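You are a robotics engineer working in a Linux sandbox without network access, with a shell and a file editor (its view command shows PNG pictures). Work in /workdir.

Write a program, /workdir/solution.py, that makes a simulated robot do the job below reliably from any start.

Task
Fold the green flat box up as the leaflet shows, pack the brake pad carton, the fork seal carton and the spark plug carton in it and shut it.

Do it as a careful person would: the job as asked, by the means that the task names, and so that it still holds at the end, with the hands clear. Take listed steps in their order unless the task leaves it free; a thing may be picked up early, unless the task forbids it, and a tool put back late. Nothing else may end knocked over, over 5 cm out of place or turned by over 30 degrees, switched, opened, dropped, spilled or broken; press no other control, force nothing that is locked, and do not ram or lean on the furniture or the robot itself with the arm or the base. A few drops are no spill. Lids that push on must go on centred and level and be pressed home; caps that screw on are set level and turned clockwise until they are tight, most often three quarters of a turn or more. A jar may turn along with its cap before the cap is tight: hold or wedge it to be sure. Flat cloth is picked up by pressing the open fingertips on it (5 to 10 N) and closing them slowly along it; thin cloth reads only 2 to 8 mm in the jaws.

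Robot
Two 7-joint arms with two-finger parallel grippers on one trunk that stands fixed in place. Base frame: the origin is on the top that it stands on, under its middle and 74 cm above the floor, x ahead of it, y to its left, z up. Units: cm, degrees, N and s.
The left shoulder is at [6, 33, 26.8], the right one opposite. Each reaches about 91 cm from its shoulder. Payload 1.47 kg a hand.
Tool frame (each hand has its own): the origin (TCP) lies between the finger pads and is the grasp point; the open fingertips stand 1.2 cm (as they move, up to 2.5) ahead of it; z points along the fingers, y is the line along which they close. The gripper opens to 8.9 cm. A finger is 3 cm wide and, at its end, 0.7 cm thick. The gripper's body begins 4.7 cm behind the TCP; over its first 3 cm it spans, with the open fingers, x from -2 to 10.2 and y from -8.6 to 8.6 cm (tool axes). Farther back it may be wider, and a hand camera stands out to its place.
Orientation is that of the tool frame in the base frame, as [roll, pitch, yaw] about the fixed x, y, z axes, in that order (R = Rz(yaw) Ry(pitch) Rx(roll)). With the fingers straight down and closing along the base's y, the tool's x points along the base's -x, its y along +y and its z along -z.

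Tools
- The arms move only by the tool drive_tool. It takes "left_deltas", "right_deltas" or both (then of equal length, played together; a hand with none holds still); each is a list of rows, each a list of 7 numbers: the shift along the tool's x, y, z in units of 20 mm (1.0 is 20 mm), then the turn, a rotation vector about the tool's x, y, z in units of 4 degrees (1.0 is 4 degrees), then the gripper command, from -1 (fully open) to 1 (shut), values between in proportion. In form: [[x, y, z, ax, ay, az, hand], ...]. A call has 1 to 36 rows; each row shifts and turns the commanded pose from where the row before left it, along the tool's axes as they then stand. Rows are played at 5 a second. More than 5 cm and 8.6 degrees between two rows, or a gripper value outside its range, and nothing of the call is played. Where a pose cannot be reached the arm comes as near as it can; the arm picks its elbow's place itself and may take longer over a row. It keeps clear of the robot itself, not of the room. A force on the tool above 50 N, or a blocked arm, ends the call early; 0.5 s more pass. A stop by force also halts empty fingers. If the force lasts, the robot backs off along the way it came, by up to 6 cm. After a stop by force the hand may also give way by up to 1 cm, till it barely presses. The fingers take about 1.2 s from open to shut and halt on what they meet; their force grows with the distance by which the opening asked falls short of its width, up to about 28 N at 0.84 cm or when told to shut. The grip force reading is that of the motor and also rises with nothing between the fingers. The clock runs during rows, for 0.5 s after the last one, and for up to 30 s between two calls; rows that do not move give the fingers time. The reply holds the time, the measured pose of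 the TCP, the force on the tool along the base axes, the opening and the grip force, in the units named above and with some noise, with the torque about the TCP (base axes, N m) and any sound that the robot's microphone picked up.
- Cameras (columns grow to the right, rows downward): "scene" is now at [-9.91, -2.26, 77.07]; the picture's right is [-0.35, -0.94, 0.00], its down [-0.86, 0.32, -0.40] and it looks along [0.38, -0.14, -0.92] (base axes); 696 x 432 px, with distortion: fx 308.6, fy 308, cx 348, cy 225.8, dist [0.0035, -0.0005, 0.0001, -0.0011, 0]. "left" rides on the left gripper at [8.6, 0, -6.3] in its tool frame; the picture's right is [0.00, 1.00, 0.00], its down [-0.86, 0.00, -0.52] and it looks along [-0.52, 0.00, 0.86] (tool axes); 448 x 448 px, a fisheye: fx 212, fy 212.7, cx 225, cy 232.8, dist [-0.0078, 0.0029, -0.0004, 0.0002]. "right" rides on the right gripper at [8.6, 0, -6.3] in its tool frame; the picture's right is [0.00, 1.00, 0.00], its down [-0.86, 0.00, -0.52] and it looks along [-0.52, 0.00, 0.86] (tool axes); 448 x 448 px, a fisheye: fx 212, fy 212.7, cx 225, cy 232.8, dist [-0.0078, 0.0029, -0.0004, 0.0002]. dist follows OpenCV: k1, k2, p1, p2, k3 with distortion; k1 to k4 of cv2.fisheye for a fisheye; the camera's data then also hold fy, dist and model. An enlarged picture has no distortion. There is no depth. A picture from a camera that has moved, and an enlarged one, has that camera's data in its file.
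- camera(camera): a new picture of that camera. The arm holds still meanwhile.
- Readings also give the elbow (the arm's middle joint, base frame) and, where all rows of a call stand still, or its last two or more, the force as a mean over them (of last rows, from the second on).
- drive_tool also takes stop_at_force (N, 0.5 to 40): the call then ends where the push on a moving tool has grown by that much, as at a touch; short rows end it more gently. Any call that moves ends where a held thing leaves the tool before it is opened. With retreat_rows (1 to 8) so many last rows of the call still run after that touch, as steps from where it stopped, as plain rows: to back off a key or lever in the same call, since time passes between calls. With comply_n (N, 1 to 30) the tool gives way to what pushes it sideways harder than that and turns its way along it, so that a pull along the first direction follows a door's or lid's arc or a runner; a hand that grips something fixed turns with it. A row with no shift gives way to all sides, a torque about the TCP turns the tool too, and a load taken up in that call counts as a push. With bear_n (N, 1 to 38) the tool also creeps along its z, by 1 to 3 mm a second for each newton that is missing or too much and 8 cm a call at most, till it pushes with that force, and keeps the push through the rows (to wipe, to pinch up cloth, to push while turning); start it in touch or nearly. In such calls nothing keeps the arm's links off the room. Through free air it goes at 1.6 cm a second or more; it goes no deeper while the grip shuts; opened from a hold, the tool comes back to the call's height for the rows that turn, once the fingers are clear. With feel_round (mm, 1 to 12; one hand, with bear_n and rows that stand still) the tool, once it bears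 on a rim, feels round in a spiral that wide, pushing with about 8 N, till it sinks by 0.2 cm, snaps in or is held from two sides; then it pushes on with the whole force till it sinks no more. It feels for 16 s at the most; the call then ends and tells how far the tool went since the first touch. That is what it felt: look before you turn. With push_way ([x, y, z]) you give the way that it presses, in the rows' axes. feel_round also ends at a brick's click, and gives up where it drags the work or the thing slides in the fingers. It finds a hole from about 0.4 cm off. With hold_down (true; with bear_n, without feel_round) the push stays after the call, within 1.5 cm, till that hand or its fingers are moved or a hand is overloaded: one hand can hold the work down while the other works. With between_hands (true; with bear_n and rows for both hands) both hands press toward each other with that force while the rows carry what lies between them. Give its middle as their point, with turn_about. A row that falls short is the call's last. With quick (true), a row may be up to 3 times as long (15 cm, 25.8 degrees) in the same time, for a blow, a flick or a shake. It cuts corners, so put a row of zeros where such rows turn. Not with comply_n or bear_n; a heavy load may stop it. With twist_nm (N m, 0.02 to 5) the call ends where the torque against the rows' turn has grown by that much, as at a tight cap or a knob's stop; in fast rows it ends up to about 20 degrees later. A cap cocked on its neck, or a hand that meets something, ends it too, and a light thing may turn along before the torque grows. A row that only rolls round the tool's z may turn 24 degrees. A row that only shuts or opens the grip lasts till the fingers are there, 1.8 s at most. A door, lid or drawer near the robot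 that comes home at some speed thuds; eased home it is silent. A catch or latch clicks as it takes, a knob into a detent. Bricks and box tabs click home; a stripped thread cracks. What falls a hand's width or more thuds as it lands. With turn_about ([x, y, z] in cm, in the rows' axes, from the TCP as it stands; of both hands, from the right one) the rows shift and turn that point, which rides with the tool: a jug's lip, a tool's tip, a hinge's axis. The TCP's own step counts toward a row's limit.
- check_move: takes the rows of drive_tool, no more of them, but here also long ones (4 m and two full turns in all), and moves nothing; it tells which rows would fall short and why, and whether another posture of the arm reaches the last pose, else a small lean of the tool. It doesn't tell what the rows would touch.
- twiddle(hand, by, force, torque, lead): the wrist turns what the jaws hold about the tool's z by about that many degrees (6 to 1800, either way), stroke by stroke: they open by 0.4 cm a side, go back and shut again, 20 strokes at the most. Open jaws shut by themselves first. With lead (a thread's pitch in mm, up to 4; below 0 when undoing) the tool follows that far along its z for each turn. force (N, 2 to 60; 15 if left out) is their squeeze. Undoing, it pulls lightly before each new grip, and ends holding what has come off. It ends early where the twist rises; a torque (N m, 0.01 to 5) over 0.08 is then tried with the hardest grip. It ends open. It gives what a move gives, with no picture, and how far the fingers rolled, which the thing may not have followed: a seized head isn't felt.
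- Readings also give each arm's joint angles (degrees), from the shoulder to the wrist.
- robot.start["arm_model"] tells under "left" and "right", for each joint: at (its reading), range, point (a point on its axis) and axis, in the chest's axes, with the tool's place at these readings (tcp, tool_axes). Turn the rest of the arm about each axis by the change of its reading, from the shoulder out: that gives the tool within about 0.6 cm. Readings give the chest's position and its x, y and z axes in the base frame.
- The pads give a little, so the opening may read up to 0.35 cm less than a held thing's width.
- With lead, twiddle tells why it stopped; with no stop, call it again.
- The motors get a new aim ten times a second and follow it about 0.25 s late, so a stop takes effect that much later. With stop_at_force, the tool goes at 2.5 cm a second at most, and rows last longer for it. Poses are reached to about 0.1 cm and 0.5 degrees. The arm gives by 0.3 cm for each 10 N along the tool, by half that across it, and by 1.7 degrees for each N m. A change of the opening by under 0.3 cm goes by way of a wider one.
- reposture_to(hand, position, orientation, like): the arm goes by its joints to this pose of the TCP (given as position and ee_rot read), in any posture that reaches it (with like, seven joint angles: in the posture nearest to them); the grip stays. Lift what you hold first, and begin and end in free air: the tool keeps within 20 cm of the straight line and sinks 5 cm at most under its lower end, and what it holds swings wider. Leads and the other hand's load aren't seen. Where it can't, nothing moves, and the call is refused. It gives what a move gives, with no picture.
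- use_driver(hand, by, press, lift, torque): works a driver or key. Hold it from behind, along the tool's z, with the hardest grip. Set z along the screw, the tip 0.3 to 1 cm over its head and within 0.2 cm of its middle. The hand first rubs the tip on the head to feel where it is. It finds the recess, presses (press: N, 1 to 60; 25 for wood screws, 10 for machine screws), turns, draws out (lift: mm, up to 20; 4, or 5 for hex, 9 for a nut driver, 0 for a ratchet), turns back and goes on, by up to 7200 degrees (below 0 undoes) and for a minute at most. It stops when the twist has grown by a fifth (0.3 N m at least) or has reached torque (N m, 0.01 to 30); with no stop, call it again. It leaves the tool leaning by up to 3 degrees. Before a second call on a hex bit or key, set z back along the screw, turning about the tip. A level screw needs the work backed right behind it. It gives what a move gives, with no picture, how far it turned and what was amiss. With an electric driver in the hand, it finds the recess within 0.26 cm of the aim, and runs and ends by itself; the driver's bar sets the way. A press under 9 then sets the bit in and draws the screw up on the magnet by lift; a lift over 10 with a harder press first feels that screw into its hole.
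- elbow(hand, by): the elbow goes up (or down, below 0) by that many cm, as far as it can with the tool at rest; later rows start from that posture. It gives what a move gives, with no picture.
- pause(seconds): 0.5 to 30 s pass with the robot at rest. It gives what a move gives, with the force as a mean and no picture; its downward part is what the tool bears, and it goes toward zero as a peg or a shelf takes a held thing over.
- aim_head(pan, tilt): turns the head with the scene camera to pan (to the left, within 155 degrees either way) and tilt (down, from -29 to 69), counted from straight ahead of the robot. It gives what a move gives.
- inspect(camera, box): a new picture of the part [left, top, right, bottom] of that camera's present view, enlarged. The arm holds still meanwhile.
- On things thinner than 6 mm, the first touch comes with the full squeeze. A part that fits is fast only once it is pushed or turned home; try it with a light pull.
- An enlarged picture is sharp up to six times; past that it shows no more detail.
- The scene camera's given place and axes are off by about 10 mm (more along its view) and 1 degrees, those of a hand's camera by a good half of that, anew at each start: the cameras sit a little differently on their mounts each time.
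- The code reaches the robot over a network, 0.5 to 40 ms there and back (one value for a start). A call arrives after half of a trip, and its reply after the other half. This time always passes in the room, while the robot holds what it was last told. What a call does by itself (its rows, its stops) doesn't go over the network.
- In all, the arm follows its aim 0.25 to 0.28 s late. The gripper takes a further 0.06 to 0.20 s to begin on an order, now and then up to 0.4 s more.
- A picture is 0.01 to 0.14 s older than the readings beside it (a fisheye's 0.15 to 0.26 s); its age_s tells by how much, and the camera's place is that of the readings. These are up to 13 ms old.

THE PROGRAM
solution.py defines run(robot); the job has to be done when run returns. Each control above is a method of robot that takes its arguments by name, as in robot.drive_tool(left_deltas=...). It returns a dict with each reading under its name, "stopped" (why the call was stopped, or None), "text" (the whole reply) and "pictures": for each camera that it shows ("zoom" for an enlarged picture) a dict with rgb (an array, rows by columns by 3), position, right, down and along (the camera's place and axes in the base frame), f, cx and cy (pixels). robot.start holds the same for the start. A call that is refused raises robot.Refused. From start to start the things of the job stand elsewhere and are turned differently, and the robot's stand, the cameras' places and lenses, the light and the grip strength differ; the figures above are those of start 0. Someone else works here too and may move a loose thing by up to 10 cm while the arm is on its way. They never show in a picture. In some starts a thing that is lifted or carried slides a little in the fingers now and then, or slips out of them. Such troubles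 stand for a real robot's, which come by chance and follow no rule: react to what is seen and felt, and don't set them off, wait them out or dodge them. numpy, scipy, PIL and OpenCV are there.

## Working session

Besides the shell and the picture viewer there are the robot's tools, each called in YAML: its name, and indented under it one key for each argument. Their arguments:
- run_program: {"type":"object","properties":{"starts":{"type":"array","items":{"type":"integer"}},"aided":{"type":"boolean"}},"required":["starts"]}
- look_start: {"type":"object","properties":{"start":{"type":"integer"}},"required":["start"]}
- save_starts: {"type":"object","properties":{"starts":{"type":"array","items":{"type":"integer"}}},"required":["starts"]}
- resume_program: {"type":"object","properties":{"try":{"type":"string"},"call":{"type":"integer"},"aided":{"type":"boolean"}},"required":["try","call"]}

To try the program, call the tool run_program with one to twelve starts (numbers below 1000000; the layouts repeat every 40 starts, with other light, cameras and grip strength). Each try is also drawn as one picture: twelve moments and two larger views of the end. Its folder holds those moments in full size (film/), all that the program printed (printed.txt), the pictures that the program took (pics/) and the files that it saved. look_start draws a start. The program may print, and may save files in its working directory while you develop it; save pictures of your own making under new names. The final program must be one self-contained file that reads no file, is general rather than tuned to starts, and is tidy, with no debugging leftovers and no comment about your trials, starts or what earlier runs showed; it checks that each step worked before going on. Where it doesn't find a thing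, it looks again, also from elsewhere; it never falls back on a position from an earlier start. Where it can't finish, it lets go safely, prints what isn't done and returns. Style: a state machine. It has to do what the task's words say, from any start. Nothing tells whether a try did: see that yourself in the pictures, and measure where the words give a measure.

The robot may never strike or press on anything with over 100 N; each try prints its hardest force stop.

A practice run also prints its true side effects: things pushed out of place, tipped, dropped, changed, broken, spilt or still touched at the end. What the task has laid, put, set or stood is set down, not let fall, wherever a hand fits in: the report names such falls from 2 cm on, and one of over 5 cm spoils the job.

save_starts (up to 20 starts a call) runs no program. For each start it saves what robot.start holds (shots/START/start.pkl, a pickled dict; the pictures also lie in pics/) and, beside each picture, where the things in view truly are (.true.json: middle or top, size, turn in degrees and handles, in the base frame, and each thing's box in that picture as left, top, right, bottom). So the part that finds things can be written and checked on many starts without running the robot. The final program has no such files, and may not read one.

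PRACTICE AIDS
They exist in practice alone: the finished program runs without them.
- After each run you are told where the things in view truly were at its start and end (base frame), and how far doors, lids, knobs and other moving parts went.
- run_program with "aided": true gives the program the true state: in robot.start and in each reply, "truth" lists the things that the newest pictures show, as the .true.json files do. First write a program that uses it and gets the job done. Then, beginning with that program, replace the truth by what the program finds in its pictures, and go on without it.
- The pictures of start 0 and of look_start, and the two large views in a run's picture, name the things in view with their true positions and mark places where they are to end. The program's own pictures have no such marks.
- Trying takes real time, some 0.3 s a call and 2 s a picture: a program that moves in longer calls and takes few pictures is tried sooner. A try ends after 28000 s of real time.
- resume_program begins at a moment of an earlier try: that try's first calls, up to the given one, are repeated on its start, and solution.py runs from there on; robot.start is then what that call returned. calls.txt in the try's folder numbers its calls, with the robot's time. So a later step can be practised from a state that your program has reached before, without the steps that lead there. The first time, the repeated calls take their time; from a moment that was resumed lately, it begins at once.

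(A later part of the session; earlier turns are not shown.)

run_program:
  starts: [51,63,73,41,44,45,46,59,53,54]
  aided: true

```text
start 51: the program ran to its end; ended at 1102 s after 738 calls; force stops 0; side effects: none; picture: runs/068_start51/film.png
truly, at the start (base frame, cm): green flat box middle [32.0, -32.4, 0.2], turned -69.0 degrees; brake pad carton middle [21.6, -6.3, 1.1], turned -16.0 degrees; green flat box inside top [32.1, -32.4, 0.3], turned -69.0 degrees; fork seal carton middle [9.3, -11.4, 1.0], turned -138.0 degrees; spark plug carton middle [20.8, 11.3, 1.2], turned 39.0 degrees; green flat box right side middle [36.3, -43.7, 0.2], turned to 0.0 degrees (shut 90.0, open 0.0); box leaflet middle [56.0, 2.9, 13.3], turned -45.0 degrees; green flat box right back ear middle [46.1, -39.9, 0.2], turned to 0.0 degrees (shut 90.0, open 0.0); green flat box right front ear middle [26.3, -47.6, 0.2], turned to -0.0 degrees (shut 90.0, open 0.0); green flat box left back ear middle [37.4, -17.4, 0.2], turned to 0.0 degrees (shut 90.0, open 0.0); green flat box left lid wing middle [47.5, -14.6, 0.2], turned to 0.0 degrees (shut 90.0, open 0.0); green flat box back wall middle [41.8, -28.6, 0.2], turned to -0.0 degrees (shut 90.0, open 0.0); green flat box right lid wing middle [55.5, -35.2, 0.2], turned to 0.0 degrees (shut 90.0, open 0.0); green flat box left side middle [27.6, -21.2, 0.2], turned to 0.0 degrees (shut 90.0, open 0.0); green flat box front wall middle [22.1, -36.3, 0.2], turned to -0.0 degrees (shut 90.0, open 0.0); green flat box wall top middle [19.5, -37.2, 0.2], turned to -0.0 degrees (shut 90.0, open 0.0)
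truly, at the end (base frame, cm): green flat box back wall middle [39.3, -34.5, 2.6], turned to 87.6 degrees (shut 90.0, open 0.0); green flat box right lid wing middle [35.3, -23.3, 2.8], turned to 95.6 degrees (shut 90.0, open 0.0); green flat box lid middle [43.0, -27.9, 4.6], turned to 94.9 degrees (shut 90.0, open 0.0); green flat box right side middle [35.0, -22.5, 2.6], turned to 89.7 degrees (shut 90.0, open 0.0); green flat box wall top middle [47.3, -20.5, 5.0], turned to 90.0 degrees (shut 90.0, open 0.0); green flat box inner wall middle [47.1, -20.8, 2.6], turned to 89.2 degrees (shut 90.0, open 0.0); green flat box front wall middle [47.4, -20.2, 2.6], turned to 89.4 degrees (shut 90.0, open 0.0); green flat box left side middle [51.7, -32.1, 2.6], turned to 89.7 degrees (shut 90.0, open 0.0)
truly, parts that move: green flat box right side turns from 90 (shut) to 0 (open) degrees: 0 at the start, 0 to 146.7 on the way, 89.7 at the end; green flat box right back ear turns from 90 (shut) to 0 (open) degrees: 0 at the start, -27.9 to 162.2 on the way, 89.4 at the end; green flat box right front ear turns from 90 (shut) to 0 (open) degrees: -0 at the start, -27.9 to 145.7 on the way, 89.6 at the end; green flat box left back ear turns from 90 (shut) to 0 (open) degrees: 0 at the start, -27.1 to 162.5 on the way, 89.8 at the end; green flat box left lid wing turns from 90 (shut) to 0 (open) degrees: 0 at the start, 0 to 161 on the way, 90 at the end; green flat box back wall turns from 90 (shut) to 0 (open) degrees: -0 at the start, -0.2 to 90.7 on the way, 87.6 at the end; green flat box right lid wing turns from 90 (shut) to 0 (open) degrees: 0 at the start, 0 to 163.2 on the way, 95.6 at the end; green flat box left side turns from 90 (shut) to 0 (open) degrees: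 0 at the start, 0 to 145.9 on the way, 89.7 at the end

start 63: the program ran to its end; ended at 1154 s after 774 calls; force stops 0; side effects: none; picture: runs/068_start63/film.png
truly, at the start (base frame, cm): green flat box middle [29.4, -33.4, 0.2], turned -34.0 degrees; brake pad carton middle [25.3, 3.2, 1.1], turned 61.0 degrees; green flat box inside top [29.4, -33.2, 0.3], turned -34.0 degrees; fork seal carton middle [8.9, -15.7, 1.0], turned -144.0 degrees; spark plug carton middle [12.0, -7.8, 1.2], turned -28.0 degrees; box leaflet middle [55.4, 0.6, 13.3], turned -41.0 degrees; green flat box lid flap middle [46.1, -8.2, 0.2], turned to 0.0 degrees (shut 90.0, open 0.0); green flat box lid middle [40.8, -16.2, 0.2], turned to 0.0 degrees (shut 90.0, open 0.0); green flat box left lid wing middle [31.8, -9.8, 0.2], turned to 0.0 degrees (shut 90.0, open 0.0); green flat box right front ear middle [33.4, -49.0, 0.2], turned to -0.0 degrees (shut 90.0, open 0.0); green flat box right lid wing middle [50.2, -22.1, 0.2], turned to 0.0 degrees (shut 90.0, open 0.0); green flat box right side middle [39.4, -40.1, 0.2], turned to 0.0 degrees (shut 90.0, open 0.0); green flat box wall top middle [22.0, -44.5, 0.2], turned to -0.0 degrees (shut 90.0, open 0.0); green flat box front wall middle [23.5, -42.2, 0.2], turned to -0.0 degrees (shut 90.0, open 0.0); green flat box inner wall middle [20.5, -46.7, 0.2], turned to 0.0 degrees (shut 90.0, open 0.0); green flat box back wall middle [35.2, -24.6, 0.2], turned to -0.0 degrees (shut 90.0, open 0.0)
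truly, at the end (base frame, cm): green flat box back wall middle [35.2, -23.8, 2.6], turned to 87.5 degrees (shut 90.0, open 0.0); green flat box lid middle [35.7, -16.3, 4.6], turned to 94.9 degrees (shut 90.0, open 0.0); green flat box right lid wing middle [26.7, -15.4, 2.8], turned to 94.7 degrees (shut 90.0, open 0.0); green flat box right side middle [26.1, -14.9, 2.6], turned to 89.7 degrees (shut 90.0, open 0.0); green flat box left side middle [45.4, -16.2, 2.6], turned to 89.7 degrees (shut 90.0, open 0.0); green flat box wall top middle [36.2, -7.7, 5.0], turned to 89.7 degrees (shut 90.0, open 0.0); green flat box lid flap middle [36.2, -8.6, 2.3], turned to 84.8 degrees (shut 90.0, open 0.0); green flat box inner wall middle [36.2, -8.1, 2.6], turned to 89.5 degrees (shut 90.0, open 0.0); green flat box front wall middle [36.3, -7.4, 2.6], turned to 89.4 degrees (shut 90.0, open 0.0)
truly, parts that move: green flat box lid flap turns from 90 (shut) to 0 (open) degrees: 0 at the start, 0 to 107.9 on the way, 84.8 at the end; green flat box lid turns from 90 (shut) to 0 (open) degrees: 0 at the start, -5.4 to 94.9 on the way, 94.9 at the end; green flat box left lid wing turns from 90 (shut) to 0 (open) degrees: 0 at the start, 0 to 161.7 on the way, 89.7 at the end; green flat box right front ear turns from 90 (shut) to 0 (open) degrees: -0 at the start, -27 to 145.1 on the way, 89.6 at the end; green flat box right lid wing turns from 90 (shut) to 0 (open) degrees: 0 at the start, 0 to 161.6 on the way, 94.7 at the end; green flat box right side turns from 90 (shut) to 0 (open) degrees: 0 at the start, 0 to 145.9 on the way, 89.7 at the end; green flat box wall top turns from 90 (shut) to 0 (open) degrees: -0 at the start, -0 to 96.1 on the way, 89.7 at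 the end; green flat box front wall turns from 90 (shut) to 0 (open) degrees: -0 at the start, -0 to 90.6 on the way, 89.4 at the end

start 73: the program ran to its end; ended at 1375 s after 888 calls; force stops 2, the hardest at 50 N; side effects: none; picture: runs/068_start73/film.png
truly, at the start (base frame, cm): green flat box middle [48.3, -64.9, 0.2], turned -75.0 degrees; brake pad carton middle [49.5, -15.5, 1.1], turned -108.0 degrees; green flat box inside top [48.5, -64.8, 0.3], turned -75.0 degrees; fork seal carton middle [36.7, -31.5, 1.0], turned 80.0 degrees; spark plug carton middle [36.5, -46.3, 1.2], turned 159.0 degrees; green flat box left front ear middle [34.7, -56.1, 0.2], turned to -0.0 degrees (shut 90.0, open 0.0); green flat box left side middle [45.1, -53.3, 0.2], turned to 0.0 degrees (shut 90.0, open 0.0); green flat box front wall middle [38.1, -67.7, 0.2], turned to -0.0 degrees (shut 90.0, open 0.0); green flat box wall top middle [35.5, -68.4, 0.2], turned to -0.0 degrees (shut 90.0, open 0.0); green flat box inner wall middle [32.9, -69.2, 0.2], turned to -0.0 degrees (shut 90.0, open 0.0); green flat box left back ear middle [55.2, -50.5, 0.2], turned to 0.0 degrees (shut 90.0, open 0.0); green flat box back wall middle [58.5, -62.1, 0.2], turned to -0.0 degrees (shut 90.0, open 0.0); green flat box right front ear middle [41.2, -79.4, 0.2], turned to -0.0 degrees (shut 90.0, open 0.0); green flat box right side middle [51.5, -76.5, 0.2], turned to 0.0 degrees (shut 90.0, open 0.0); green flat box left lid wing middle [65.5, -48.6, 0.2], turned to 0.0 degrees (shut 90.0, open 0.0); green flat box lid middle [68.2, -59.4, 0.2], turned to 0.0 degrees (shut 90.0, open 0.0)
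truly, at the end (base frame, cm): green flat box middle [32.9, -30.2, 0.2], turned -4.0 degrees; green flat box inside top [32.9, -30.0, 0.3], turned -4.0 degrees; green flat box wall top middle [32.4, -38.1, 5.0], turned to 87.9 degrees (shut 90.0, open 0.0); green flat box front wall middle [32.4, -38.4, 2.6], turned to 89.4 degrees (shut 90.0, open 0.0); green flat box inner wall middle [32.4, -37.7, 2.6], turned to 91.5 degrees (shut 90.0, open 0.0); green flat box left side middle [23.3, -29.6, 2.6], turned to 89.6 degrees (shut 90.0, open 0.0); green flat box left lid wing middle [23.9, -29.2, 2.8], turned to 94.7 degrees (shut 90.0, open 0.0); green flat box lid middle [33.0, -29.5, 4.7], turned to 94.6 degrees (shut 90.0, open 0.0); green flat box right side middle [42.6, -30.9, 2.6], turned to 89.9 degrees (shut 90.0, open 0.0); green flat box back wall middle [33.5, -22.0, 2.6], turned to 87.5 degrees (shut 90.0, open 0.0)
truly, parts that move: green flat box left front ear turns from 90 (shut) to 0 (open) degrees: -0 at the start, -41.4 to 142.9 on the way, 89.6 at the end; green flat box left side turns from 90 (shut) to 0 (open) degrees: 0 at the start, 0 to 149.9 on the way, 89.6 at the end; green flat box front wall turns from 90 (shut) to 0 (open) degrees: -0 at the start, -0 to 90.8 on the way, 89.4 at the end; green flat box wall top turns from 90 (shut) to 0 (open) degrees: -0 at the start, -0 to 93.2 on the way, 87.9 at the end; green flat box inner wall turns from 90 (shut) to 0 (open) degrees: -0 at the start, -1.3 to 109.2 on the way, 91.5 at the end; green flat box left back ear turns from 90 (shut) to 0 (open) degrees: 0 at the start, -41.3 to 162.1 on the way, 90.1 at the end; green flat box back wall turns from 90 (shut) to 0 (open) degrees: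 -0 at the start, -0.1 to 90.7 on the way, 87.5 at the end; green flat box right front ear turns from 90 (shut) to 0 (open) degrees: -0 at the start, -22.4 to 144 on the way, 89.6 at the end

start 41: the program ran to its end; ended at 1235 s after 819 calls; force stops 0; side effects: none; picture: runs/068_start41/film.png
truly, at the start (base frame, cm): green flat box middle [52.5, -57.3, 0.2], turned -24.0 degrees; brake pad carton middle [35.6, -43.3, 1.1], turned -9.0 degrees; green flat box inside top [52.6, -57.2, 0.3], turned -24.0 degrees; fork seal carton middle [44.1, -28.9, 1.0], turned 152.0 degrees; spark plug carton middle [50.2, -21.5, 1.2], turned -156.0 degrees; green flat box left side middle [41.5, -52.4, 0.2], turned to 0.0 degrees (shut 90.0, open 0.0); green flat box left front ear middle [37.1, -62.2, 0.2], turned to -0.0 degrees (shut 90.0, open 0.0); green flat box left back ear middle [45.9, -42.8, 0.2], turned to 0.0 degrees (shut 90.0, open 0.0); green flat box left lid wing middle [51.1, -33.7, 0.2], turned to 0.0 degrees (shut 90.0, open 0.0); green flat box front wall middle [48.1, -67.0, 0.2], turned to -0.0 degrees (shut 90.0, open 0.0); green flat box wall top middle [47.0, -69.5, 0.2], turned to -0.0 degrees (shut 90.0, open 0.0); green flat box lid flap middle [65.0, -29.8, 0.2], turned to 0.0 degrees (shut 90.0, open 0.0); green flat box inner wall middle [45.9, -71.9, 0.2], turned to 0.0 degrees (shut 90.0, open 0.0); green flat box back wall middle [56.9, -47.7, 0.2], turned to -0.0 degrees (shut 90.0, open 0.0); box leaflet middle [79.1, -23.4, 13.3], turned -45.0 degrees; green flat box lid middle [61.0, -38.6, 0.2], turned to 0.0 degrees (shut 90.0, open 0.0)
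truly, at the end (base frame, cm): green flat box inside top [33.9, -27.3, 0.3], turned -5.0 degrees; green flat box wall top middle [33.2, -35.3, 4.9], turned to 91.5 degrees (shut 90.0, open 0.0); green flat box front wall middle [33.2, -35.7, 2.6], turned to 89.4 degrees (shut 90.0, open 0.0); green flat box inner wall middle [33.3, -35.0, 2.6], turned to 87.6 degrees (shut 90.0, open 0.0); green flat box left side middle [24.3, -26.7, 2.6], turned to 89.7 degrees (shut 90.0, open 0.0); green flat box left lid wing middle [24.9, -26.3, 2.8], turned to 93.4 degrees (shut 90.0, open 0.0); green flat box lid middle [33.9, -26.8, 4.6], turned to 94.9 degrees (shut 90.0, open 0.0); green flat box right side middle [43.5, -28.3, 2.6], turned to 89.7 degrees (shut 90.0, open 0.0); green flat box back wall middle [34.6, -19.3, 2.6], turned to 87.6 degrees (shut 90.0, open 0.0)
truly, parts that move: green flat box left side turns from 90 (shut) to 0 (open) degrees: 0 at the start, 0 to 148.6 on the way, 89.7 at the end; green flat box left front ear turns from 90 (shut) to 0 (open) degrees: -0 at the start, -35.7 to 141.8 on the way, 89.6 at the end; green flat box left back ear turns from 90 (shut) to 0 (open) degrees: 0 at the start, -35.7 to 163 on the way, 90.1 at the end; green flat box left lid wing turns from 90 (shut) to 0 (open) degrees: 0 at the start, 0 to 158.2 on the way, 93.4 at the end; green flat box front wall turns from 90 (shut) to 0 (open) degrees: -0 at the start, -0 to 90.9 on the way, 89.4 at the end; green flat box wall top turns from 90 (shut) to 0 (open) degrees: -0 at the start, -0 to 98.1 on the way, 91.5 at the end; green flat box lid flap turns from 90 (shut) to 0 (open) degrees: 0 at the start, -0.1 to 110.5 on the way, 84.8 at the end; green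 flat box inner wall turns from 90 (shut) to 0 (open) degrees: 0 at the start, -1.2 to 108.3 on the way, 87.6 at the end

start 44: the program ran to its end; ended at 1300 s after 854 calls; force stops 0; side effects: none; picture: runs/068_start44/film.png
truly, at the start (base frame, cm): green flat box middle [49.4, -62.2, 0.2], turned -25.0 degrees; brake pad carton middle [35.1, -41.0, 1.1], turned 59.0 degrees; green flat box inside top [49.5, -62.0, 0.3], turned -25.0 degrees; fork seal carton middle [60.3, -22.2, 1.0], turned 83.0 degrees; spark plug carton middle [44.6, -22.6, 1.2], turned -136.0 degrees; green flat box left side middle [38.4, -57.2, 0.2], turned to 0.0 degrees (shut 90.0, open 0.0); green flat box left back ear middle [42.8, -47.6, 0.2], turned to 0.0 degrees (shut 90.0, open 0.0); green flat box left front ear middle [34.0, -66.9, 0.2], turned to -0.0 degrees (shut 90.0, open 0.0); green flat box back wall middle [53.8, -52.6, 0.2], turned to -0.0 degrees (shut 90.0, open 0.0); green flat box left lid wing middle [48.1, -38.6, 0.2], turned to 0.0 degrees (shut 90.0, open 0.0); green flat box front wall middle [45.0, -71.8, 0.2], turned to -0.0 degrees (shut 90.0, open 0.0); green flat box wall top middle [43.9, -74.3, 0.2], turned to -0.0 degrees (shut 90.0, open 0.0); green flat box lid middle [58.0, -43.4, 0.2], turned to 0.0 degrees (shut 90.0, open 0.0); green flat box inner wall middle [42.8, -76.7, 0.2], turned to -0.0 degrees (shut 90.0, open 0.0); green flat box right side middle [60.4, -67.2, 0.2], turned to 0.0 degrees (shut 90.0, open 0.0); green flat box right back ear middle [64.7, -57.6, 0.2], turned to 0.0 degrees (shut 90.0, open 0.0)
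truly, at the end (base frame, cm): green flat box inside top [33.7, -26.2, 0.3], turned -5.0 degrees; green flat box wall top middle [33.1, -34.2, 5.0], turned to 89.6 degrees (shut 90.0, open 0.0); green flat box front wall middle [33.1, -34.5, 2.6], turned to 89.4 degrees (shut 90.0, open 0.0); green flat box inner wall middle [33.1, -33.8, 2.6], turned to 89.5 degrees (shut 90.0, open 0.0); green flat box left side middle [24.1, -25.6, 2.6], turned to 89.6 degrees (shut 90.0, open 0.0); green flat box left lid wing middle [24.7, -25.2, 2.8], turned to 94.3 degrees (shut 90.0, open 0.0); green flat box lid middle [33.8, -25.7, 4.6], turned to 94.7 degrees (shut 90.0, open 0.0); green flat box right side middle [43.3, -27.2, 2.6], turned to 89.6 degrees (shut 90.0, open 0.0); green flat box back wall middle [34.4, -18.2, 2.6], turned to 87.5 degrees (shut 90.0, open 0.0)
truly, parts that move: green flat box left side turns from 90 (shut) to 0 (open) degrees: 0 at the start, 0 to 147.3 on the way, 89.6 at the end; green flat box left back ear turns from 90 (shut) to 0 (open) degrees: 0 at the start, -30 to 159.9 on the way, 89.5 at the end; green flat box left front ear turns from 90 (shut) to 0 (open) degrees: -0 at the start, -30.1 to 146.1 on the way, 89.6 at the end; green flat box back wall turns from 90 (shut) to 0 (open) degrees: -0 at the start, -0.2 to 90.7 on the way, 87.5 at the end; green flat box left lid wing turns from 90 (shut) to 0 (open) degrees: 0 at the start, 0 to 160.4 on the way, 94.3 at the end; green flat box front wall turns from 90 (shut) to 0 (open) degrees: -0 at the start, -0.1 to 90.7 on the way, 89.4 at the end; green flat box wall top turns from 90 (shut) to 0 (open) degrees: -0 at the start, -0 to 94.6 on the way, 89.6 at the end; green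 flat box lid turns from 90 (shut) to 0 (open) degrees: 0 at the start, -4.4 to 94.7 on the way, 94.7 at the end

start 45: the program ran to its end; ended at 1078 s after 703 calls; force stops 0; side effects: none; picture: runs/068_start45/film.png
truly, at the start (base frame, cm): green flat box middle [45.9, -55.3, 0.2], turned -52.0 degrees; brake pad carton middle [33.1, -26.3, 1.1], turned -101.0 degrees; green flat box inside top [46.1, -55.1, 0.3], turned -52.0 degrees; fork seal carton middle [30.4, -38.4, 1.0], turned 10.0 degrees; spark plug carton middle [43.9, -29.6, 1.2], turned -137.0 degrees; box leaflet middle [67.5, -11.3, 13.3], turned -45.0 degrees; green flat box left side middle [38.4, -45.8, 0.2], turned to 0.0 degrees (shut 90.0, open 0.0); green flat box left front ear middle [30.0, -52.5, 0.2], turned to -0.0 degrees (shut 90.0, open 0.0); green flat box front wall middle [37.7, -61.8, 0.2], turned to -0.0 degrees (shut 90.0, open 0.0); green flat box wall top middle [35.5, -63.5, 0.2], turned to -0.0 degrees (shut 90.0, open 0.0); green flat box left back ear middle [46.7, -39.3, 0.2], turned to 0.0 degrees (shut 90.0, open 0.0); green flat box inner wall middle [33.4, -65.2, 0.2], turned to 0.0 degrees (shut 90.0, open 0.0); green flat box back wall middle [54.2, -48.7, 0.2], turned to -0.0 degrees (shut 90.0, open 0.0); green flat box right side middle [53.4, -64.7, 0.2], turned to 0.0 degrees (shut 90.0, open 0.0); green flat box right front ear middle [45.0, -71.4, 0.2], turned to -0.0 degrees (shut 90.0, open 0.0); green flat box right back ear middle [61.7, -58.1, 0.2], turned to 0.0 degrees (shut 90.0, open 0.0)
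truly, at the end (base frame, cm): green flat box middle [34.4, -22.5, 0.2], turned -131.0 degrees; green flat box inside top [34.5, -22.6, 0.3], turned -131.0 degrees; green flat box lid middle [35.0, -22.9, 4.6], turned to 94.9 degrees (shut 90.0, open 0.0); green flat box right lid wing middle [28.9, -29.6, 2.8], turned to 94.3 degrees (shut 90.0, open 0.0); green flat box back wall middle [40.7, -27.9, 2.6], turned to 87.5 degrees (shut 90.0, open 0.0); green flat box right side middle [28.1, -29.8, 2.6], turned to 89.7 degrees (shut 90.0, open 0.0); green flat box wall top middle [28.5, -17.3, 5.0], turned to 89.5 degrees (shut 90.0, open 0.0); green flat box inner wall middle [28.8, -17.6, 2.6], turned to 89.6 degrees (shut 90.0, open 0.0); green flat box lid flap middle [29.1, -17.9, 2.3], turned to 84.8 degrees (shut 90.0, open 0.0); green flat box front wall middle [28.2, -17.1, 2.6], turned to 89.4 degrees (shut 90.0, open 0.0); green flat box left side middle [40.7, -15.1, 2.6], turned to 89.7 degrees (shut 90.0, open 0.0)
truly, parts that move: green flat box left side turns from 90 (shut) to 0 (open) degrees: 0 at the start, 0 to 146.8 on the way, 89.7 at the end; green flat box left front ear turns from 90 (shut) to 0 (open) degrees: -0 at the start, -27.9 to 142.5 on the way, 89.6 at the end; green flat box front wall turns from 90 (shut) to 0 (open) degrees: -0 at the start, -0 to 90.7 on the way, 89.4 at the end; green flat box wall top turns from 90 (shut) to 0 (open) degrees: -0 at the start, -0 to 97.1 on the way, 89.5 at the end; green flat box left back ear turns from 90 (shut) to 0 (open) degrees: 0 at the start, -27.9 to 165.8 on the way, 89.4 at the end; green flat box inner wall turns from 90 (shut) to 0 (open) degrees: 0 at the start, -0.9 to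 108.7 on the way, 89.6 at the end; green flat box back wall turns from 90 (shut) to 0 (open) degrees: -0 at the start, -0.3 to 90.7 on the way, 87.5 at the end; green flat box right side turns from 90 (shut) to 0 (open) degrees: 0 at the start, 0 to 146.2 on the way, 89.7 at the end

start 46: the program did not end by itself; ended at 11 s after 13 calls; force stops 0; side effects: none; picture: runs/068_start46/film.png
truly, at the start (base frame, cm): green flat box middle [44.0, -57.6, 0.2], turned -75.0 degrees; brake pad carton middle [42.0, -27.0, 1.1], turned 133.0 degrees; green flat box inside top [44.2, -57.5, 0.3], turned -75.0 degrees; fork seal carton middle [35.2, -35.2, 1.0], turned -43.0 degrees; spark plug carton middle [55.0, -25.0, 1.2], turned -167.0 degrees; green flat box left front ear middle [30.6, -48.6, 0.2], turned to -0.0 degrees (shut 90.0, open 0.0); green flat box left side middle [40.9, -45.9, 0.2], turned to 0.0 degrees (shut 90.0, open 0.0); green flat box front wall middle [33.8, -60.3, 0.2], turned to -0.0 degrees (shut 90.0, open 0.0); green flat box wall top middle [31.1, -61.0, 0.2], turned to -0.0 degrees (shut 90.0, open 0.0); green flat box inner wall middle [28.5, -61.6, 0.2], turned to -0.0 degrees (shut 90.0, open 0.0); green flat box left back ear middle [51.1, -43.3, 0.2], turned to 0.0 degrees (shut 90.0, open 0.0); green flat box back wall middle [54.2, -54.9, 0.2], turned to -0.0 degrees (shut 90.0, open 0.0); green flat box right front ear middle [36.6, -72.0, 0.2], turned to -0.0 degrees (shut 90.0, open 0.0); green flat box right side middle [47.0, -69.3, 0.2], turned to 0.0 degrees (shut 90.0, open 0.0); green flat box right back ear middle [57.2, -66.6, 0.2], turned to 0.0 degrees (shut 90.0, open 0.0); green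 flat box left lid wing middle [61.5, -41.6, 0.2], turned to 0.0 degrees (shut 90.0, open 0.0)
truly, at the end (base frame, cm): green flat box middle [44.0, -57.6, 0.2], turned -75.0 degrees; brake pad carton middle [42.0, -27.0, 1.1], turned 133.0 degrees; green flat box inside top [44.2, -57.5, 0.3], turned -75.0 degrees; fork seal carton middle [35.2, -35.2, 1.0], turned -43.0 degrees; spark plug carton middle [55.0, -25.0, 1.2], turned -167.0 degrees; green flat box left front ear middle [30.6, -48.6, 0.2], turned to -0.0 degrees (shut 90.0, open 0.0); green flat box left side middle [40.9, -45.9, 0.2], turned to 0.0 degrees (shut 90.0, open 0.0); green flat box front wall middle [33.8, -60.3, 0.2], turned to -0.0 degrees (shut 90.0, open 0.0); green flat box wall top middle [31.1, -61.0, 0.2], turned to -0.0 degrees (shut 90.0, open 0.0); green flat box inner wall middle [28.5, -61.6, 0.2], turned to -0.0 degrees (shut 90.0, open 0.0); green flat box left back ear middle [51.1, -43.3, 0.2], turned to 0.0 degrees (shut 90.0, open 0.0); green flat box back wall middle [54.2, -54.9, 0.2], turned to -0.0 degrees (shut 90.0, open 0.0); green flat box right front ear middle [36.6, -72.0, 0.2], turned to -0.0 degrees (shut 90.0, open 0.0); green flat box right side middle [47.0, -69.3, 0.2], turned to 0.0 degrees (shut 90.0, open 0.0); green flat box right back ear middle [57.2, -66.6, 0.2], turned to 0.0 degrees (shut 90.0, open 0.0); green flat box left lid wing middle [61.5, -41.6, 0.2], turned to 0.0 degrees (shut 90.0, open 0.0)
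truly, parts that move: green flat box left front ear turns from 90 (shut) to 0 (open) degrees: -0 at the start, -0 to -0 on the way, -0 at the end; green flat box left side turns from 90 (shut) to 0 (open) degrees: 0 at the start, 0 to 0 on the way, 0 at the end; green flat box front wall turns from 90 (shut) to 0 (open) degrees: -0 at the start, -0 to -0 on the way, -0 at the end; green flat box wall top turns from 90 (shut) to 0 (open) degrees: -0 at the start, -0 to -0 on the way, -0 at the end; green flat box inner wall turns from 90 (shut) to 0 (open) degrees: -0 at the start, -0 to -0 on the way, -0 at the end; green flat box left back ear turns from 90 (shut) to 0 (open) degrees: 0 at the start, 0 to 0 on the way, 0 at the end; green flat box back wall turns from 90 (shut) to 0 (open) degrees: -0 at the start, -0 to -0 on the way, -0 at the end; green flat box right front ear turns from 90 (shut) to 0 (open) degrees: -0 at the start, -0 to -0 on the way, -0 at the end

start 59: the program ran to its end; ended at 1108 s after 752 calls; force stops 0; side effects: none; picture: runs/068_start59/film.png
truly, at the start (base frame, cm): green flat box middle [27.8, 25.1, 0.2], turned 102.0 degrees; brake pad carton middle [12.2, 3.3, 1.1], turned 26.0 degrees; green flat box inside top [27.6, 25.0, 0.3], turned 102.0 degrees; fork seal carton middle [22.2, -2.0, 1.0], turned 27.0 degrees; spark plug carton middle [34.9, -6.7, 1.2], turned 117.0 degrees; green flat box right front ear middle [35.7, 39.1, 0.2], turned to -0.0 degrees (shut 90.0, open 0.0); green flat box left front ear middle [40.9, 15.6, 0.2], turned to -0.0 degrees (shut 90.0, open 0.0); green flat box left side middle [30.4, 13.3, 0.2], turned to 0.0 degrees (shut 90.0, open 0.0); green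 flat box inner wall middle [43.4, 28.5, 0.2], turned to 0.0 degrees (shut 90.0, open 0.0); green flat box right side middle [25.2, 36.8, 0.2], turned to 0.0 degrees (shut 90.0, open 0.0); green flat box wall top middle [40.8, 27.9, 0.2], turned to -0.0 degrees (shut 90.0, open 0.0); green flat box front wall middle [38.1, 27.3, 0.2], turned to -0.0 degrees (shut 90.0, open 0.0); green flat box left back ear middle [20.1, 11.0, 0.2], turned to 0.0 degrees (shut 90.0, open 0.0); green flat box right back ear middle [14.9, 34.6, 0.2], turned to 0.0 degrees (shut 90.0, open 0.0); green flat box back wall middle [17.5, 22.8, 0.2], turned to -0.0 degrees (shut 90.0, open 0.0); green flat box left lid wing middle [9.7, 9.8, 0.2], turned to 0.0 degrees (shut 90.0, open 0.0)
truly, at the end (base frame, cm): green flat box inside top [39.5, 7.4, 0.3], turned 172.0 degrees; green flat box right lid wing middle [30.6, 8.3, 2.8], turned to 95.2 degrees (shut 90.0, open 0.0); green flat box right side middle [30.0, 8.9, 2.6], turned to 89.6 degrees (shut 90.0, open 0.0); green flat box back wall middle [38.4, -0.7, 2.6], turned to 87.6 degrees (shut 90.0, open 0.0); green flat box lid middle [39.5, 6.8, 4.6], turned to 94.9 degrees (shut 90.0, open 0.0); green flat box wall top middle [40.7, 15.3, 5.0], turned to 87.8 degrees (shut 90.0, open 0.0); green flat box front wall middle [40.7, 15.6, 2.6], turned to 89.4 degrees (shut 90.0, open 0.0); green flat box inner wall middle [40.6, 14.9, 2.6], turned to 91.3 degrees (shut 90.0, open 0.0)
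truly, parts that move: green flat box right front ear turns from 90 (shut) to 0 (open) degrees: -0 at the start, -31.8 to 146.1 on the way, 89.6 at the end; green flat box left front ear turns from 90 (shut) to 0 (open) degrees: -0 at the start, -30.1 to 146.8 on the way, 89.8 at the end; green flat box left side turns from 90 (shut) to 0 (open) degrees: 0 at the start, -0.1 to 147.3 on the way, 89.6 at the end; green flat box inner wall turns from 90 (shut) to 0 (open) degrees: 0 at the start, -1 to 109.4 on the way, 91.3 at the end; green flat box right side turns from 90 (shut) to 0 (open) degrees: 0 at the start, 0 to 147.6 on the way, 89.6 at the end; green flat box wall top turns from 90 (shut) to 0 (open) degrees: -0 at the start, -0 to 98.5 on the way, 87.8 at the end; green flat box front wall turns from 90 (shut) to 0 (open) degrees: -0 at the start, -0 to 90.7 on the way, 89.4 at the end; green flat box left back ear turns from 90 (shut) to 0 (open) degrees: 0 at the start, -30 to 160 on the way, 89.7 at the end

start 53: the program ran to its end; ended at 1099 s after 743 calls; force stops 0; side effects: none; picture: runs/068_start53/film.png
truly, at the start (base frame, cm): green flat box middle [41.8, -56.7, 0.2], turned -38.0 degrees; brake pad carton middle [50.0, -16.6, 1.1], turned 48.0 degrees; green flat box inside top [41.9, -56.5, 0.3], turned -38.0 degrees; fork seal carton middle [32.3, -34.7, 1.0], turned 104.0 degrees; spark plug carton middle [39.5, -26.9, 1.2], turned 177.0 degrees; green flat box back wall middle [48.4, -48.4, 0.2], turned to -0.0 degrees (shut 90.0, open 0.0); green flat box left back ear middle [38.9, -40.9, 0.2], turned to 0.0 degrees (shut 90.0, open 0.0); green flat box lid middle [54.6, -40.5, 0.2], turned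 to 0.0 degrees (shut 90.0, open 0.0); green flat box left side middle [32.4, -49.2, 0.2], turned to 0.0 degrees (shut 90.0, open 0.0); green flat box right back ear middle [57.8, -55.9, 0.2], turned to 0.0 degrees (shut 90.0, open 0.0); green flat box left lid wing middle [46.2, -33.4, 0.2], turned to 0.0 degrees (shut 90.0, open 0.0); green flat box right side middle [51.3, -64.2, 0.2], turned to 0.0 degrees (shut 90.0, open 0.0); green flat box right lid wing middle [63.5, -47.1, 0.2], turned to 0.0 degrees (shut 90.0, open 0.0); green flat box front wall middle [35.2, -64.9, 0.2], turned to -0.0 degrees (shut 90.0, open 0.0); green flat box lid flap middle [60.6, -33.0, 0.2], turned to 0.0 degrees (shut 90.0, open 0.0); green flat box left front ear middle [25.7, -57.6, 0.2], turned to -0.0 degrees (shut 90.0, open 0.0)
truly, at the end (base frame, cm): green flat box inside top [32.9, -26.8, 0.3], turned 2.0 degrees; green flat box wall top middle [33.2, -34.8, 5.0], turned to 87.9 degrees (shut 90.0, open 0.0); green flat box front wall middle [33.2, -35.2, 2.6], turned to 89.4 degrees (shut 90.0, open 0.0); green flat box inner wall middle [33.2, -34.5, 2.6], turned to 91.2 degrees (shut 90.0, open 0.0); green flat box left side middle [23.3, -27.3, 2.6], turned to 89.7 degrees (shut 90.0, open 0.0); green flat box left lid wing middle [23.9, -26.8, 2.8], turned to 94.0 degrees (shut 90.0, open 0.0); green flat box lid middle [32.9, -26.3, 4.6], turned to 94.9 degrees (shut 90.0, open 0.0); green flat box right side middle [42.6, -26.6, 2.6], turned to 89.6 degrees (shut 90.0, open 0.0); green flat box back wall middle [32.7, -18.7, 2.6], turned to 87.5 degrees (shut 90.0, open 0.0)
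truly, parts that move: green flat box back wall turns from 90 (shut) to 0 (open) degrees: -0 at the start, -0.4 to 90.7 on the way, 87.5 at the end; green flat box left back ear turns from 90 (shut) to 0 (open) degrees: 0 at the start, -27.9 to 157.8 on the way, 89.5 at the end; green flat box lid turns from 90 (shut) to 0 (open) degrees: 0 at the start, -6 to 94.9 on the way, 94.9 at the end; green flat box left side turns from 90 (shut) to 0 (open) degrees: 0 at the start, 0 to 146.7 on the way, 89.7 at the end; green flat box right back ear turns from 90 (shut) to 0 (open) degrees: 0 at the start, -22.8 to 160 on the way, 89.4 at the end; green flat box left lid wing turns from 90 (shut) to 0 (open) degrees: 0 at the start, 0 to 159.9 on the way, 94 at the end; green flat box right side turns from 90 (shut) to 0 (open) degrees: 0 at the start, 0 to 144.4 on the way, 89.6 at the end; green flat box right lid wing turns from 90 (shut) to 0 (open) degrees: 0 at the start, 0 to 160.9 on the way, 90.3 at the end

start 54: the program ran to its end; ended at 1145 s after 770 calls; force stops 0; side effects: none; picture: runs/068_start54/film.png
truly, at the start (base frame, cm): green flat box middle [43.2, -56.9, 0.2], turned -66.0 degrees; brake pad carton middle [39.1, -31.8, 1.1], turned 155.0 degrees; green flat box inside top [43.4, -56.8, 0.3], turned -66.0 degrees; fork seal carton middle [33.7, -38.7, 1.0], turned -27.0 degrees; spark plug carton middle [42.1, -12.0, 1.2], turned 134.0 degrees; green flat box left side middle [38.3, -45.8, 0.2], turned to 0.0 degrees (shut 90.0, open 0.0); green flat box left front ear middle [28.5, -50.2, 0.2], turned to -0.0 degrees (shut 90.0, open 0.0); green flat box left back ear middle [47.9, -41.6, 0.2], turned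 to 0.0 degrees (shut 90.0, open 0.0); green flat box front wall middle [33.5, -61.2, 0.2], turned to -0.0 degrees (shut 90.0, open 0.0); green flat box wall top middle [31.0, -62.3, 0.2], turned to -0.0 degrees (shut 90.0, open 0.0); green flat box back wall middle [52.9, -52.6, 0.2], turned to -0.0 degrees (shut 90.0, open 0.0); green flat box inner wall middle [28.6, -63.4, 0.2], turned to -0.0 degrees (shut 90.0, open 0.0); box leaflet middle [67.7, -12.9, 13.3], turned -39.0 degrees; green flat box left lid wing middle [57.8, -38.2, 0.2], turned to 0.0 degrees (shut 90.0, open 0.0); green flat box lid middle [62.1, -48.5, 0.2], turned to 0.0 degrees (shut 90.0, open 0.0); green flat box right side middle [48.1, -67.9, 0.2], turned to 0.0 degrees (shut 90.0, open 0.0)
truly, at the end (base frame, cm): green flat box lid middle [37.5, -25.1, 4.6], turned to 94.7 degrees (shut 90.0, open 0.0); green flat box back wall middle [36.7, -32.6, 2.6], turned to 87.7 degrees (shut 90.0, open 0.0); green flat box right lid wing middle [28.6, -23.9, 2.8], turned to 96.3 degrees (shut 90.0, open 0.0); green flat box right side middle [27.9, -23.4, 2.6], turned to 89.7 degrees (shut 90.0, open 0.0); green flat box wall top middle [38.3, -16.6, 5.0], turned to 83.1 degrees (shut 90.0, open 0.0); green flat box lid flap middle [38.3, -17.4, 2.3], turned to 85.0 degrees (shut 90.0, open 0.0); green flat box inner wall middle [38.3, -17.0, 2.7], turned to 96.0 degrees (shut 90.0, open 0.0); green flat box front wall middle [38.4, -16.2, 2.6], turned to 89.4 degrees (shut 90.0, open 0.0); green flat box left side middle [47.2, -25.4, 2.6], turned to 89.7 degrees (shut 90.0, open 0.0); box leaflet middle [67.7, -12.9, 13.3], turned -39.0 degrees
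truly, parts that move: green flat box left side turns from 90 (shut) to 0 (open) degrees: 0 at the start, 0 to 147.8 on the way, 89.7 at the end; green flat box left front ear turns from 90 (shut) to 0 (open) degrees: -0 at the start, -32.3 to 149.2 on the way, 89.6 at the end; green flat box left back ear turns from 90 (shut) to 0 (open) degrees: 0 at the start, -32.2 to 167.1 on the way, 89.8 at the end; green flat box front wall turns from 90 (shut) to 0 (open) degrees: -0 at the start, -0 to 90.6 on the way, 89.4 at the end; green flat box wall top turns from 90 (shut) to 0 (open) degrees: -0 at the start, -0 to 96.8 on the way, 83.1 at the end; green flat box back wall turns from 90 (shut) to 0 (open) degrees: -0 at the start, -0.1 to 90.9 on the way, 87.7 at the end; green flat box inner wall turns from 90 (shut) to 0 (open) degrees: -0 at the start, -0.7 to 109 on the way, 96 at the end; green flat box left lid wing turns from 90 (shut) to 0 (open) degrees: 0 at the start, 0 to 160.4 on the way, 89.9 at the end
```

```bash
cd /workdir && ls runs/068_start46 && cat runs/068_start46/printed.txt | tail -30; cat runs/068_start46/calls.txt | cut -c1-200; cat runs/068_start46/log.txt | cut -c1-250
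```

```text
calls.txt
film
film.png
log.txt
pics
printed.txt
shot000.pkl
shot001.pkl
shot002.pkl
shot003.pkl
shot004.pkl
shot005.pkl
solution.py
1 1.1 s pause
2 1.1 s camera
3 1.2 s camera
4 1.3 s camera
5 3.1 s aim_head
6 4.1 s pause
7 4.2 s camera
8 6.3 s aim_head
9 7.4 s pause
10 7.4 s camera
11 9.5 s aim_head
12 10.6 s pause
13 10.6 s camera
 fit#6 n6 q0.00 err[44 -57.6] 75.0
 fit#6 n6 q0.00 [-2.5 8.5 -28 ] err[72.1 -36.5] 47.0
 fit#6 n6 q0.95 [43.4 -57.6 -75.4] err[0.1 0.6] -0.4
 carton blue r55 q0.93 [34.9 -35.5 43 ] ('err', array([-0.3, -0.3]), 1.0, 0)
 carton yellow r55 q0.81 [54.5 -25.2 14 ] ('err', array([-0.5, -0.2]), 1.2, 0)
 carton red r55 q0.91 [41.8 -27.2 133 ] ('err', array([-0.2, -0.2]), 1.1, 0)
```

```bash
cd /workdir && grep -HnE "^[a-z_]+: |LIMIT|STOP" runs/068_*/log.txt | cut -c1-190; for d in runs/068_*; do echo $d; tail -3 $d/printed.txt; done
```

```text
runs/068_start41/log.txt:12: STOP in row 8 (right hand): changed by as much as was asked
runs/068_start41/log.txt:18: STOP in row 8 (right hand): changed by as much as was asked
runs/068_start41/log.txt:24: STOP in row 8 (right hand): changed by as much as was asked
runs/068_start41/log.txt:36: STOP in row 8 (right hand): changed by as much as was asked
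runs/068_start41/log.txt:42: STOP in row 8 (right hand): changed by as much as was asked
runs/068_start41/log.txt:127: STOP in row 2 (right hand): the held thing left the tool
runs/068_start41/log.txt:129: STOP in row 2 (right hand): the held thing left the tool
runs/068_start41/log.txt:132: STOP in row 1 (right hand): the held thing left the tool
runs/068_start41/log.txt:161: STOP in row 2 (right hand): the held thing left the tool
runs/068_start41/log.txt:163: STOP in row 2 (right hand): the held thing left the tool
runs/068_start41/log.txt:165: STOP in row 1 (right hand): the held thing left the tool
runs/068_start41/log.txt:166: STOP in row 1 (right hand): the held thing left the tool
runs/068_start41/log.txt:222: STOP in row 8 (right hand): changed by as much as was asked
runs/068_start41/log.txt:229: STOP in row 8 (right hand): changed by as much as was asked
runs/068_start41/log.txt:238: STOP in row 8 (right hand): changed by as much as was asked
runs/068_start44/log.txt:12: STOP in row 8 (right hand): changed by as much as was asked
runs/068_start44/log.txt:17: STOP (left hand): the held thing left the tool
runs/068_start44/log.txt:19:clear_way: the left arm was stopped on its way: stopped (left hand): the held thing left the tool; the commanded pose is now the measured one
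runs/068_start44/log.txt:27: STOP (right hand): the held thing left the tool
runs/068_start44/log.txt:29:clear_way: the right arm was stopped on its way: stopped (right hand): the held thing left the tool; the commanded pose is now the measured one
runs/068_start44/log.txt:45: STOP in row 8 (right hand): changed by as much as was asked
runs/068_start44/log.txt:50: STOP (right hand): the held thing left the tool
runs/068_start44/log.txt:52:clear_way: the right arm was stopped on its way: stopped (right hand): the held thing left the tool; the commanded pose is now the measured one
runs/068_start44/log.txt:63: STOP (right hand): the held thing left the tool
runs/068_start44/log.txt:65:clear_way: the right arm was stopped on its way: stopped (right hand): the held thing left the tool; the commanded pose is now the measured one
runs/068_start44/log.txt:77: STOP in row 8 (right hand): changed by as much as was asked
runs/068_start44/log.txt:168: STOP in row 2 (right hand): the held thing left the tool
runs/068_start44/log.txt:227: STOP in row 8 (left hand): changed by as much as was asked
runs/068_start44/log.txt:234: STOP in row 8 (left hand): changed by as much as was asked
runs/068_start44/log.txt:243: STOP in row 8 (right hand): changed by as much as was asked
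runs/068_start45/log.txt:12: STOP in row 8 (right hand): changed by as much as was asked
runs/068_start45/log.txt:18: STOP in row 8 (right hand): changed by as much as was asked
runs/068_start45/log.txt:24: STOP in row 8 (left hand): changed by as much as was asked
runs/068_start45/log.txt:110: STOP in row 2 (right hand): the held thing left the tool
runs/068_start45/log.txt:114: STOP in row 1 (right hand): the held thing left the tool
runs/068_start45/log.txt:128: STOP in row 2 (right hand): the held thing left the tool
runs/068_start45/log.txt:130: STOP in row 1 (right hand): the held thing left the tool
runs/068_start45/log.txt:131: STOP in row 1 (right hand): the held thing left the tool
runs/068_start45/log.txt:185: STOP in row 8 (left hand): changed by as much as was asked
runs/068_start45/log.txt:192: STOP in row 8 (left hand): changed by as much as was asked
runs/068_start45/log.txt:199: STOP in row 8 (left hand): changed by as much as was asked
runs/068_start51/log.txt:15: STOP in row 8 (left hand): changed by as much as was asked
runs/068_start51/log.txt:21: STOP in row 8 (right hand): changed by as much as was asked
runs/068_start51/log.txt:106: STOP in row 1 (right hand): the held thing left the tool
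runs/068_start51/log.txt:210: STOP in row 8 (right hand): changed by as much as was asked
runs/068_start51/log.txt:217: STOP in row 8 (right hand): changed by as much as was asked
runs/068_start51/log.txt:227: STOP in row 8 (right hand): changed by as much as was asked
runs/068_start53/log.txt:12: STOP in row 8 (right hand): changed by as much as was asked
runs/068_start53/log.txt:18: STOP in row 8 (left hand): changed by as much as was asked
runs/068_start53/log.txt:24: STOP in row 8 (right hand): changed by as much as was asked
runs/068_start53/log.txt:119: STOP in row 2 (right hand): the held thing left the tool
runs/068_start53/log.txt:136: STOP in row 1 (right hand): the held thing left the tool
runs/068_start53/log.txt:152: STOP in row 1 (right hand): the held thing left the tool
runs/068_start53/log.txt:207: STOP in row 8 (left hand): changed by as much as was asked
runs/068_start53/log.txt:214: STOP in row 8 (left hand): changed by as much as was asked
runs/068_start53/log.txt:223: STOP in row 8 (right hand): changed by as much as was asked
runs/068_start54/log.txt:12: STOP in row 8 (right hand): changed by as much as was asked
runs/068_start54/log.txt:23: STOP in row 8 (right hand): changed by as much as was asked
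runs/068_start54/log.txt:58: STOP in row 8 (right hand): changed by as much as was asked
runs/068_start54/log.txt:113: STOP in row 1 (right hand): the held thing left the tool
runs/068_start54/log.txt:114: STOP in row 1 (right hand): the held thing left the tool
runs/068_start54/log.txt:126: STOP in row 2 (right hand): the held thing left the tool
runs/068_start54/log.txt:140: STOP in row 2 (right hand): the held thing left the tool
runs/068_start54/log.txt:143: STOP in row 2 (right hand): the held thing left the tool
runs/068_start54/log.txt:160: STOP in row 1 (right hand): the held thing left the tool
runs/068_start54/log.txt:219: STOP in row 8 (right hand): changed by as much as was asked
runs/068_start54/log.txt:226: STOP in row 8 (left hand): changed by as much as was asked
runs/068_start54/log.txt:233: STOP in row 8 (left hand): changed by as much as was asked
runs/068_start59/log.txt:12: STOP in row 8 (right hand): changed by as much as was asked
runs/068_start59/log.txt:18: STOP in row 8 (right hand): changed by as much as was asked
runs/068_start59/log.txt:24: STOP in row 6 (right hand): changed by as much as was asked
runs/068_start59/log.txt:123: STOP in row 2 (left hand): the held thing left the tool
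runs/068_start59/log.txt:126: STOP in row 1 (left hand): the held thing left the tool
runs/068_start59/log.txt:141: STOP in row 2 (left hand): the held thing left the tool
runs/068_start59/log.txt:177: STOP in row 1 (left hand): the held thing left the tool
runs/068_start59/log.txt:236: STOP in row 8 (right hand): changed by as much as was asked
runs/068_start59/log.txt:243: STOP in row 8 (right hand): changed by as much as was asked
runs/068_start59/log.txt:250: STOP in row 8 (right hand): changed by as much as was asked
runs/068_start63/log.txt:12: STOP in row 8 (right hand): changed by as much as was asked
runs/068_start63/log.txt:18: STOP in row 8 (right hand): changed by as much as was asked
runs/068_start63/log.txt:24: STOP in row 8 (left hand): changed by as much as was asked
runs/068_start63/log.txt:107: STOP in row 2 (right hand): the held thing left the tool
runs/068_start63/log.txt:124: STOP in row 1 (right hand): the held thing left the tool
runs/068_start63/log.txt:191: STOP in row 8 (right hand): changed by as much as was asked
runs/068_start63/log.txt:196: STOP in row 3 (right hand): the held thing left the tool
runs/068_start63/log.txt:197:pack: stopped in row 3 (right hand): the held thing left the tool; the commanded pose is now the measured one
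runs/068_start63/log.txt:217: STOP in row 8 (right hand): changed by as much as was asked
runs/068_start63/log.txt:224: STOP in row 8 (right hand): changed by as much as was asked
runs/068_start73/log.txt:12: STOP in row 8 (right hand): changed by as much as was asked
runs/068_start73/log.txt:18: STOP in row 8 (right hand): changed by as much as was asked
runs/068_start73/log.txt:24: STOP in row 8 (left hand): changed by as much as was asked
runs/068_start73/log.txt:44:fold: the right arm may not move: it found no way there; nothing moved
runs/068_start73/log.txt:114: STOP in row 2 (right hand): the held thing left the tool
runs/068_start73/log.txt:117: STOP in row 2 (right hand): the held thing left the tool
runs/068_start73/log.txt:133: STOP in row 2 (right hand): the held thing left the tool
runs/068_start73/log.txt:134: STOP in row 1 (right hand): the held thing left the tool
runs/068_start73/log.txt:190: STOP in row 8 (left hand): changed by as much as was asked
runs/068_start73/log.txt:197: STOP in row 8 (right hand): changed by as much as was asked
runs/068_start73/log.txt:218: STOP in row 3 (right hand): passed its limit at 50 N 
runs/068_start73/log.txt:219:fold: stopped in row 3 (right hand): the force on the tool passed its limit at 50 N (the readings are from after the stop); the commanded pose is now the measure
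runs/068_start73/log.txt:241: STOP in row 4 (right hand): passed its limit at 50 N 
runs/068_start73/log.txt:242:fold: stopped in row 4 (right hand): the force on the tool passed its limit at 50 N (the readings are from after the stop); the commanded pose is now the measure
runs/068_start73/log.txt:252:fold: the box is not where it was
runs/068_start41
runs/068_start44
runs/068_start45
runs/068_start46
runs/068_start51
runs/068_start53
runs/068_start54
runs/068_start59
runs/068_start63
runs/068_start73
```

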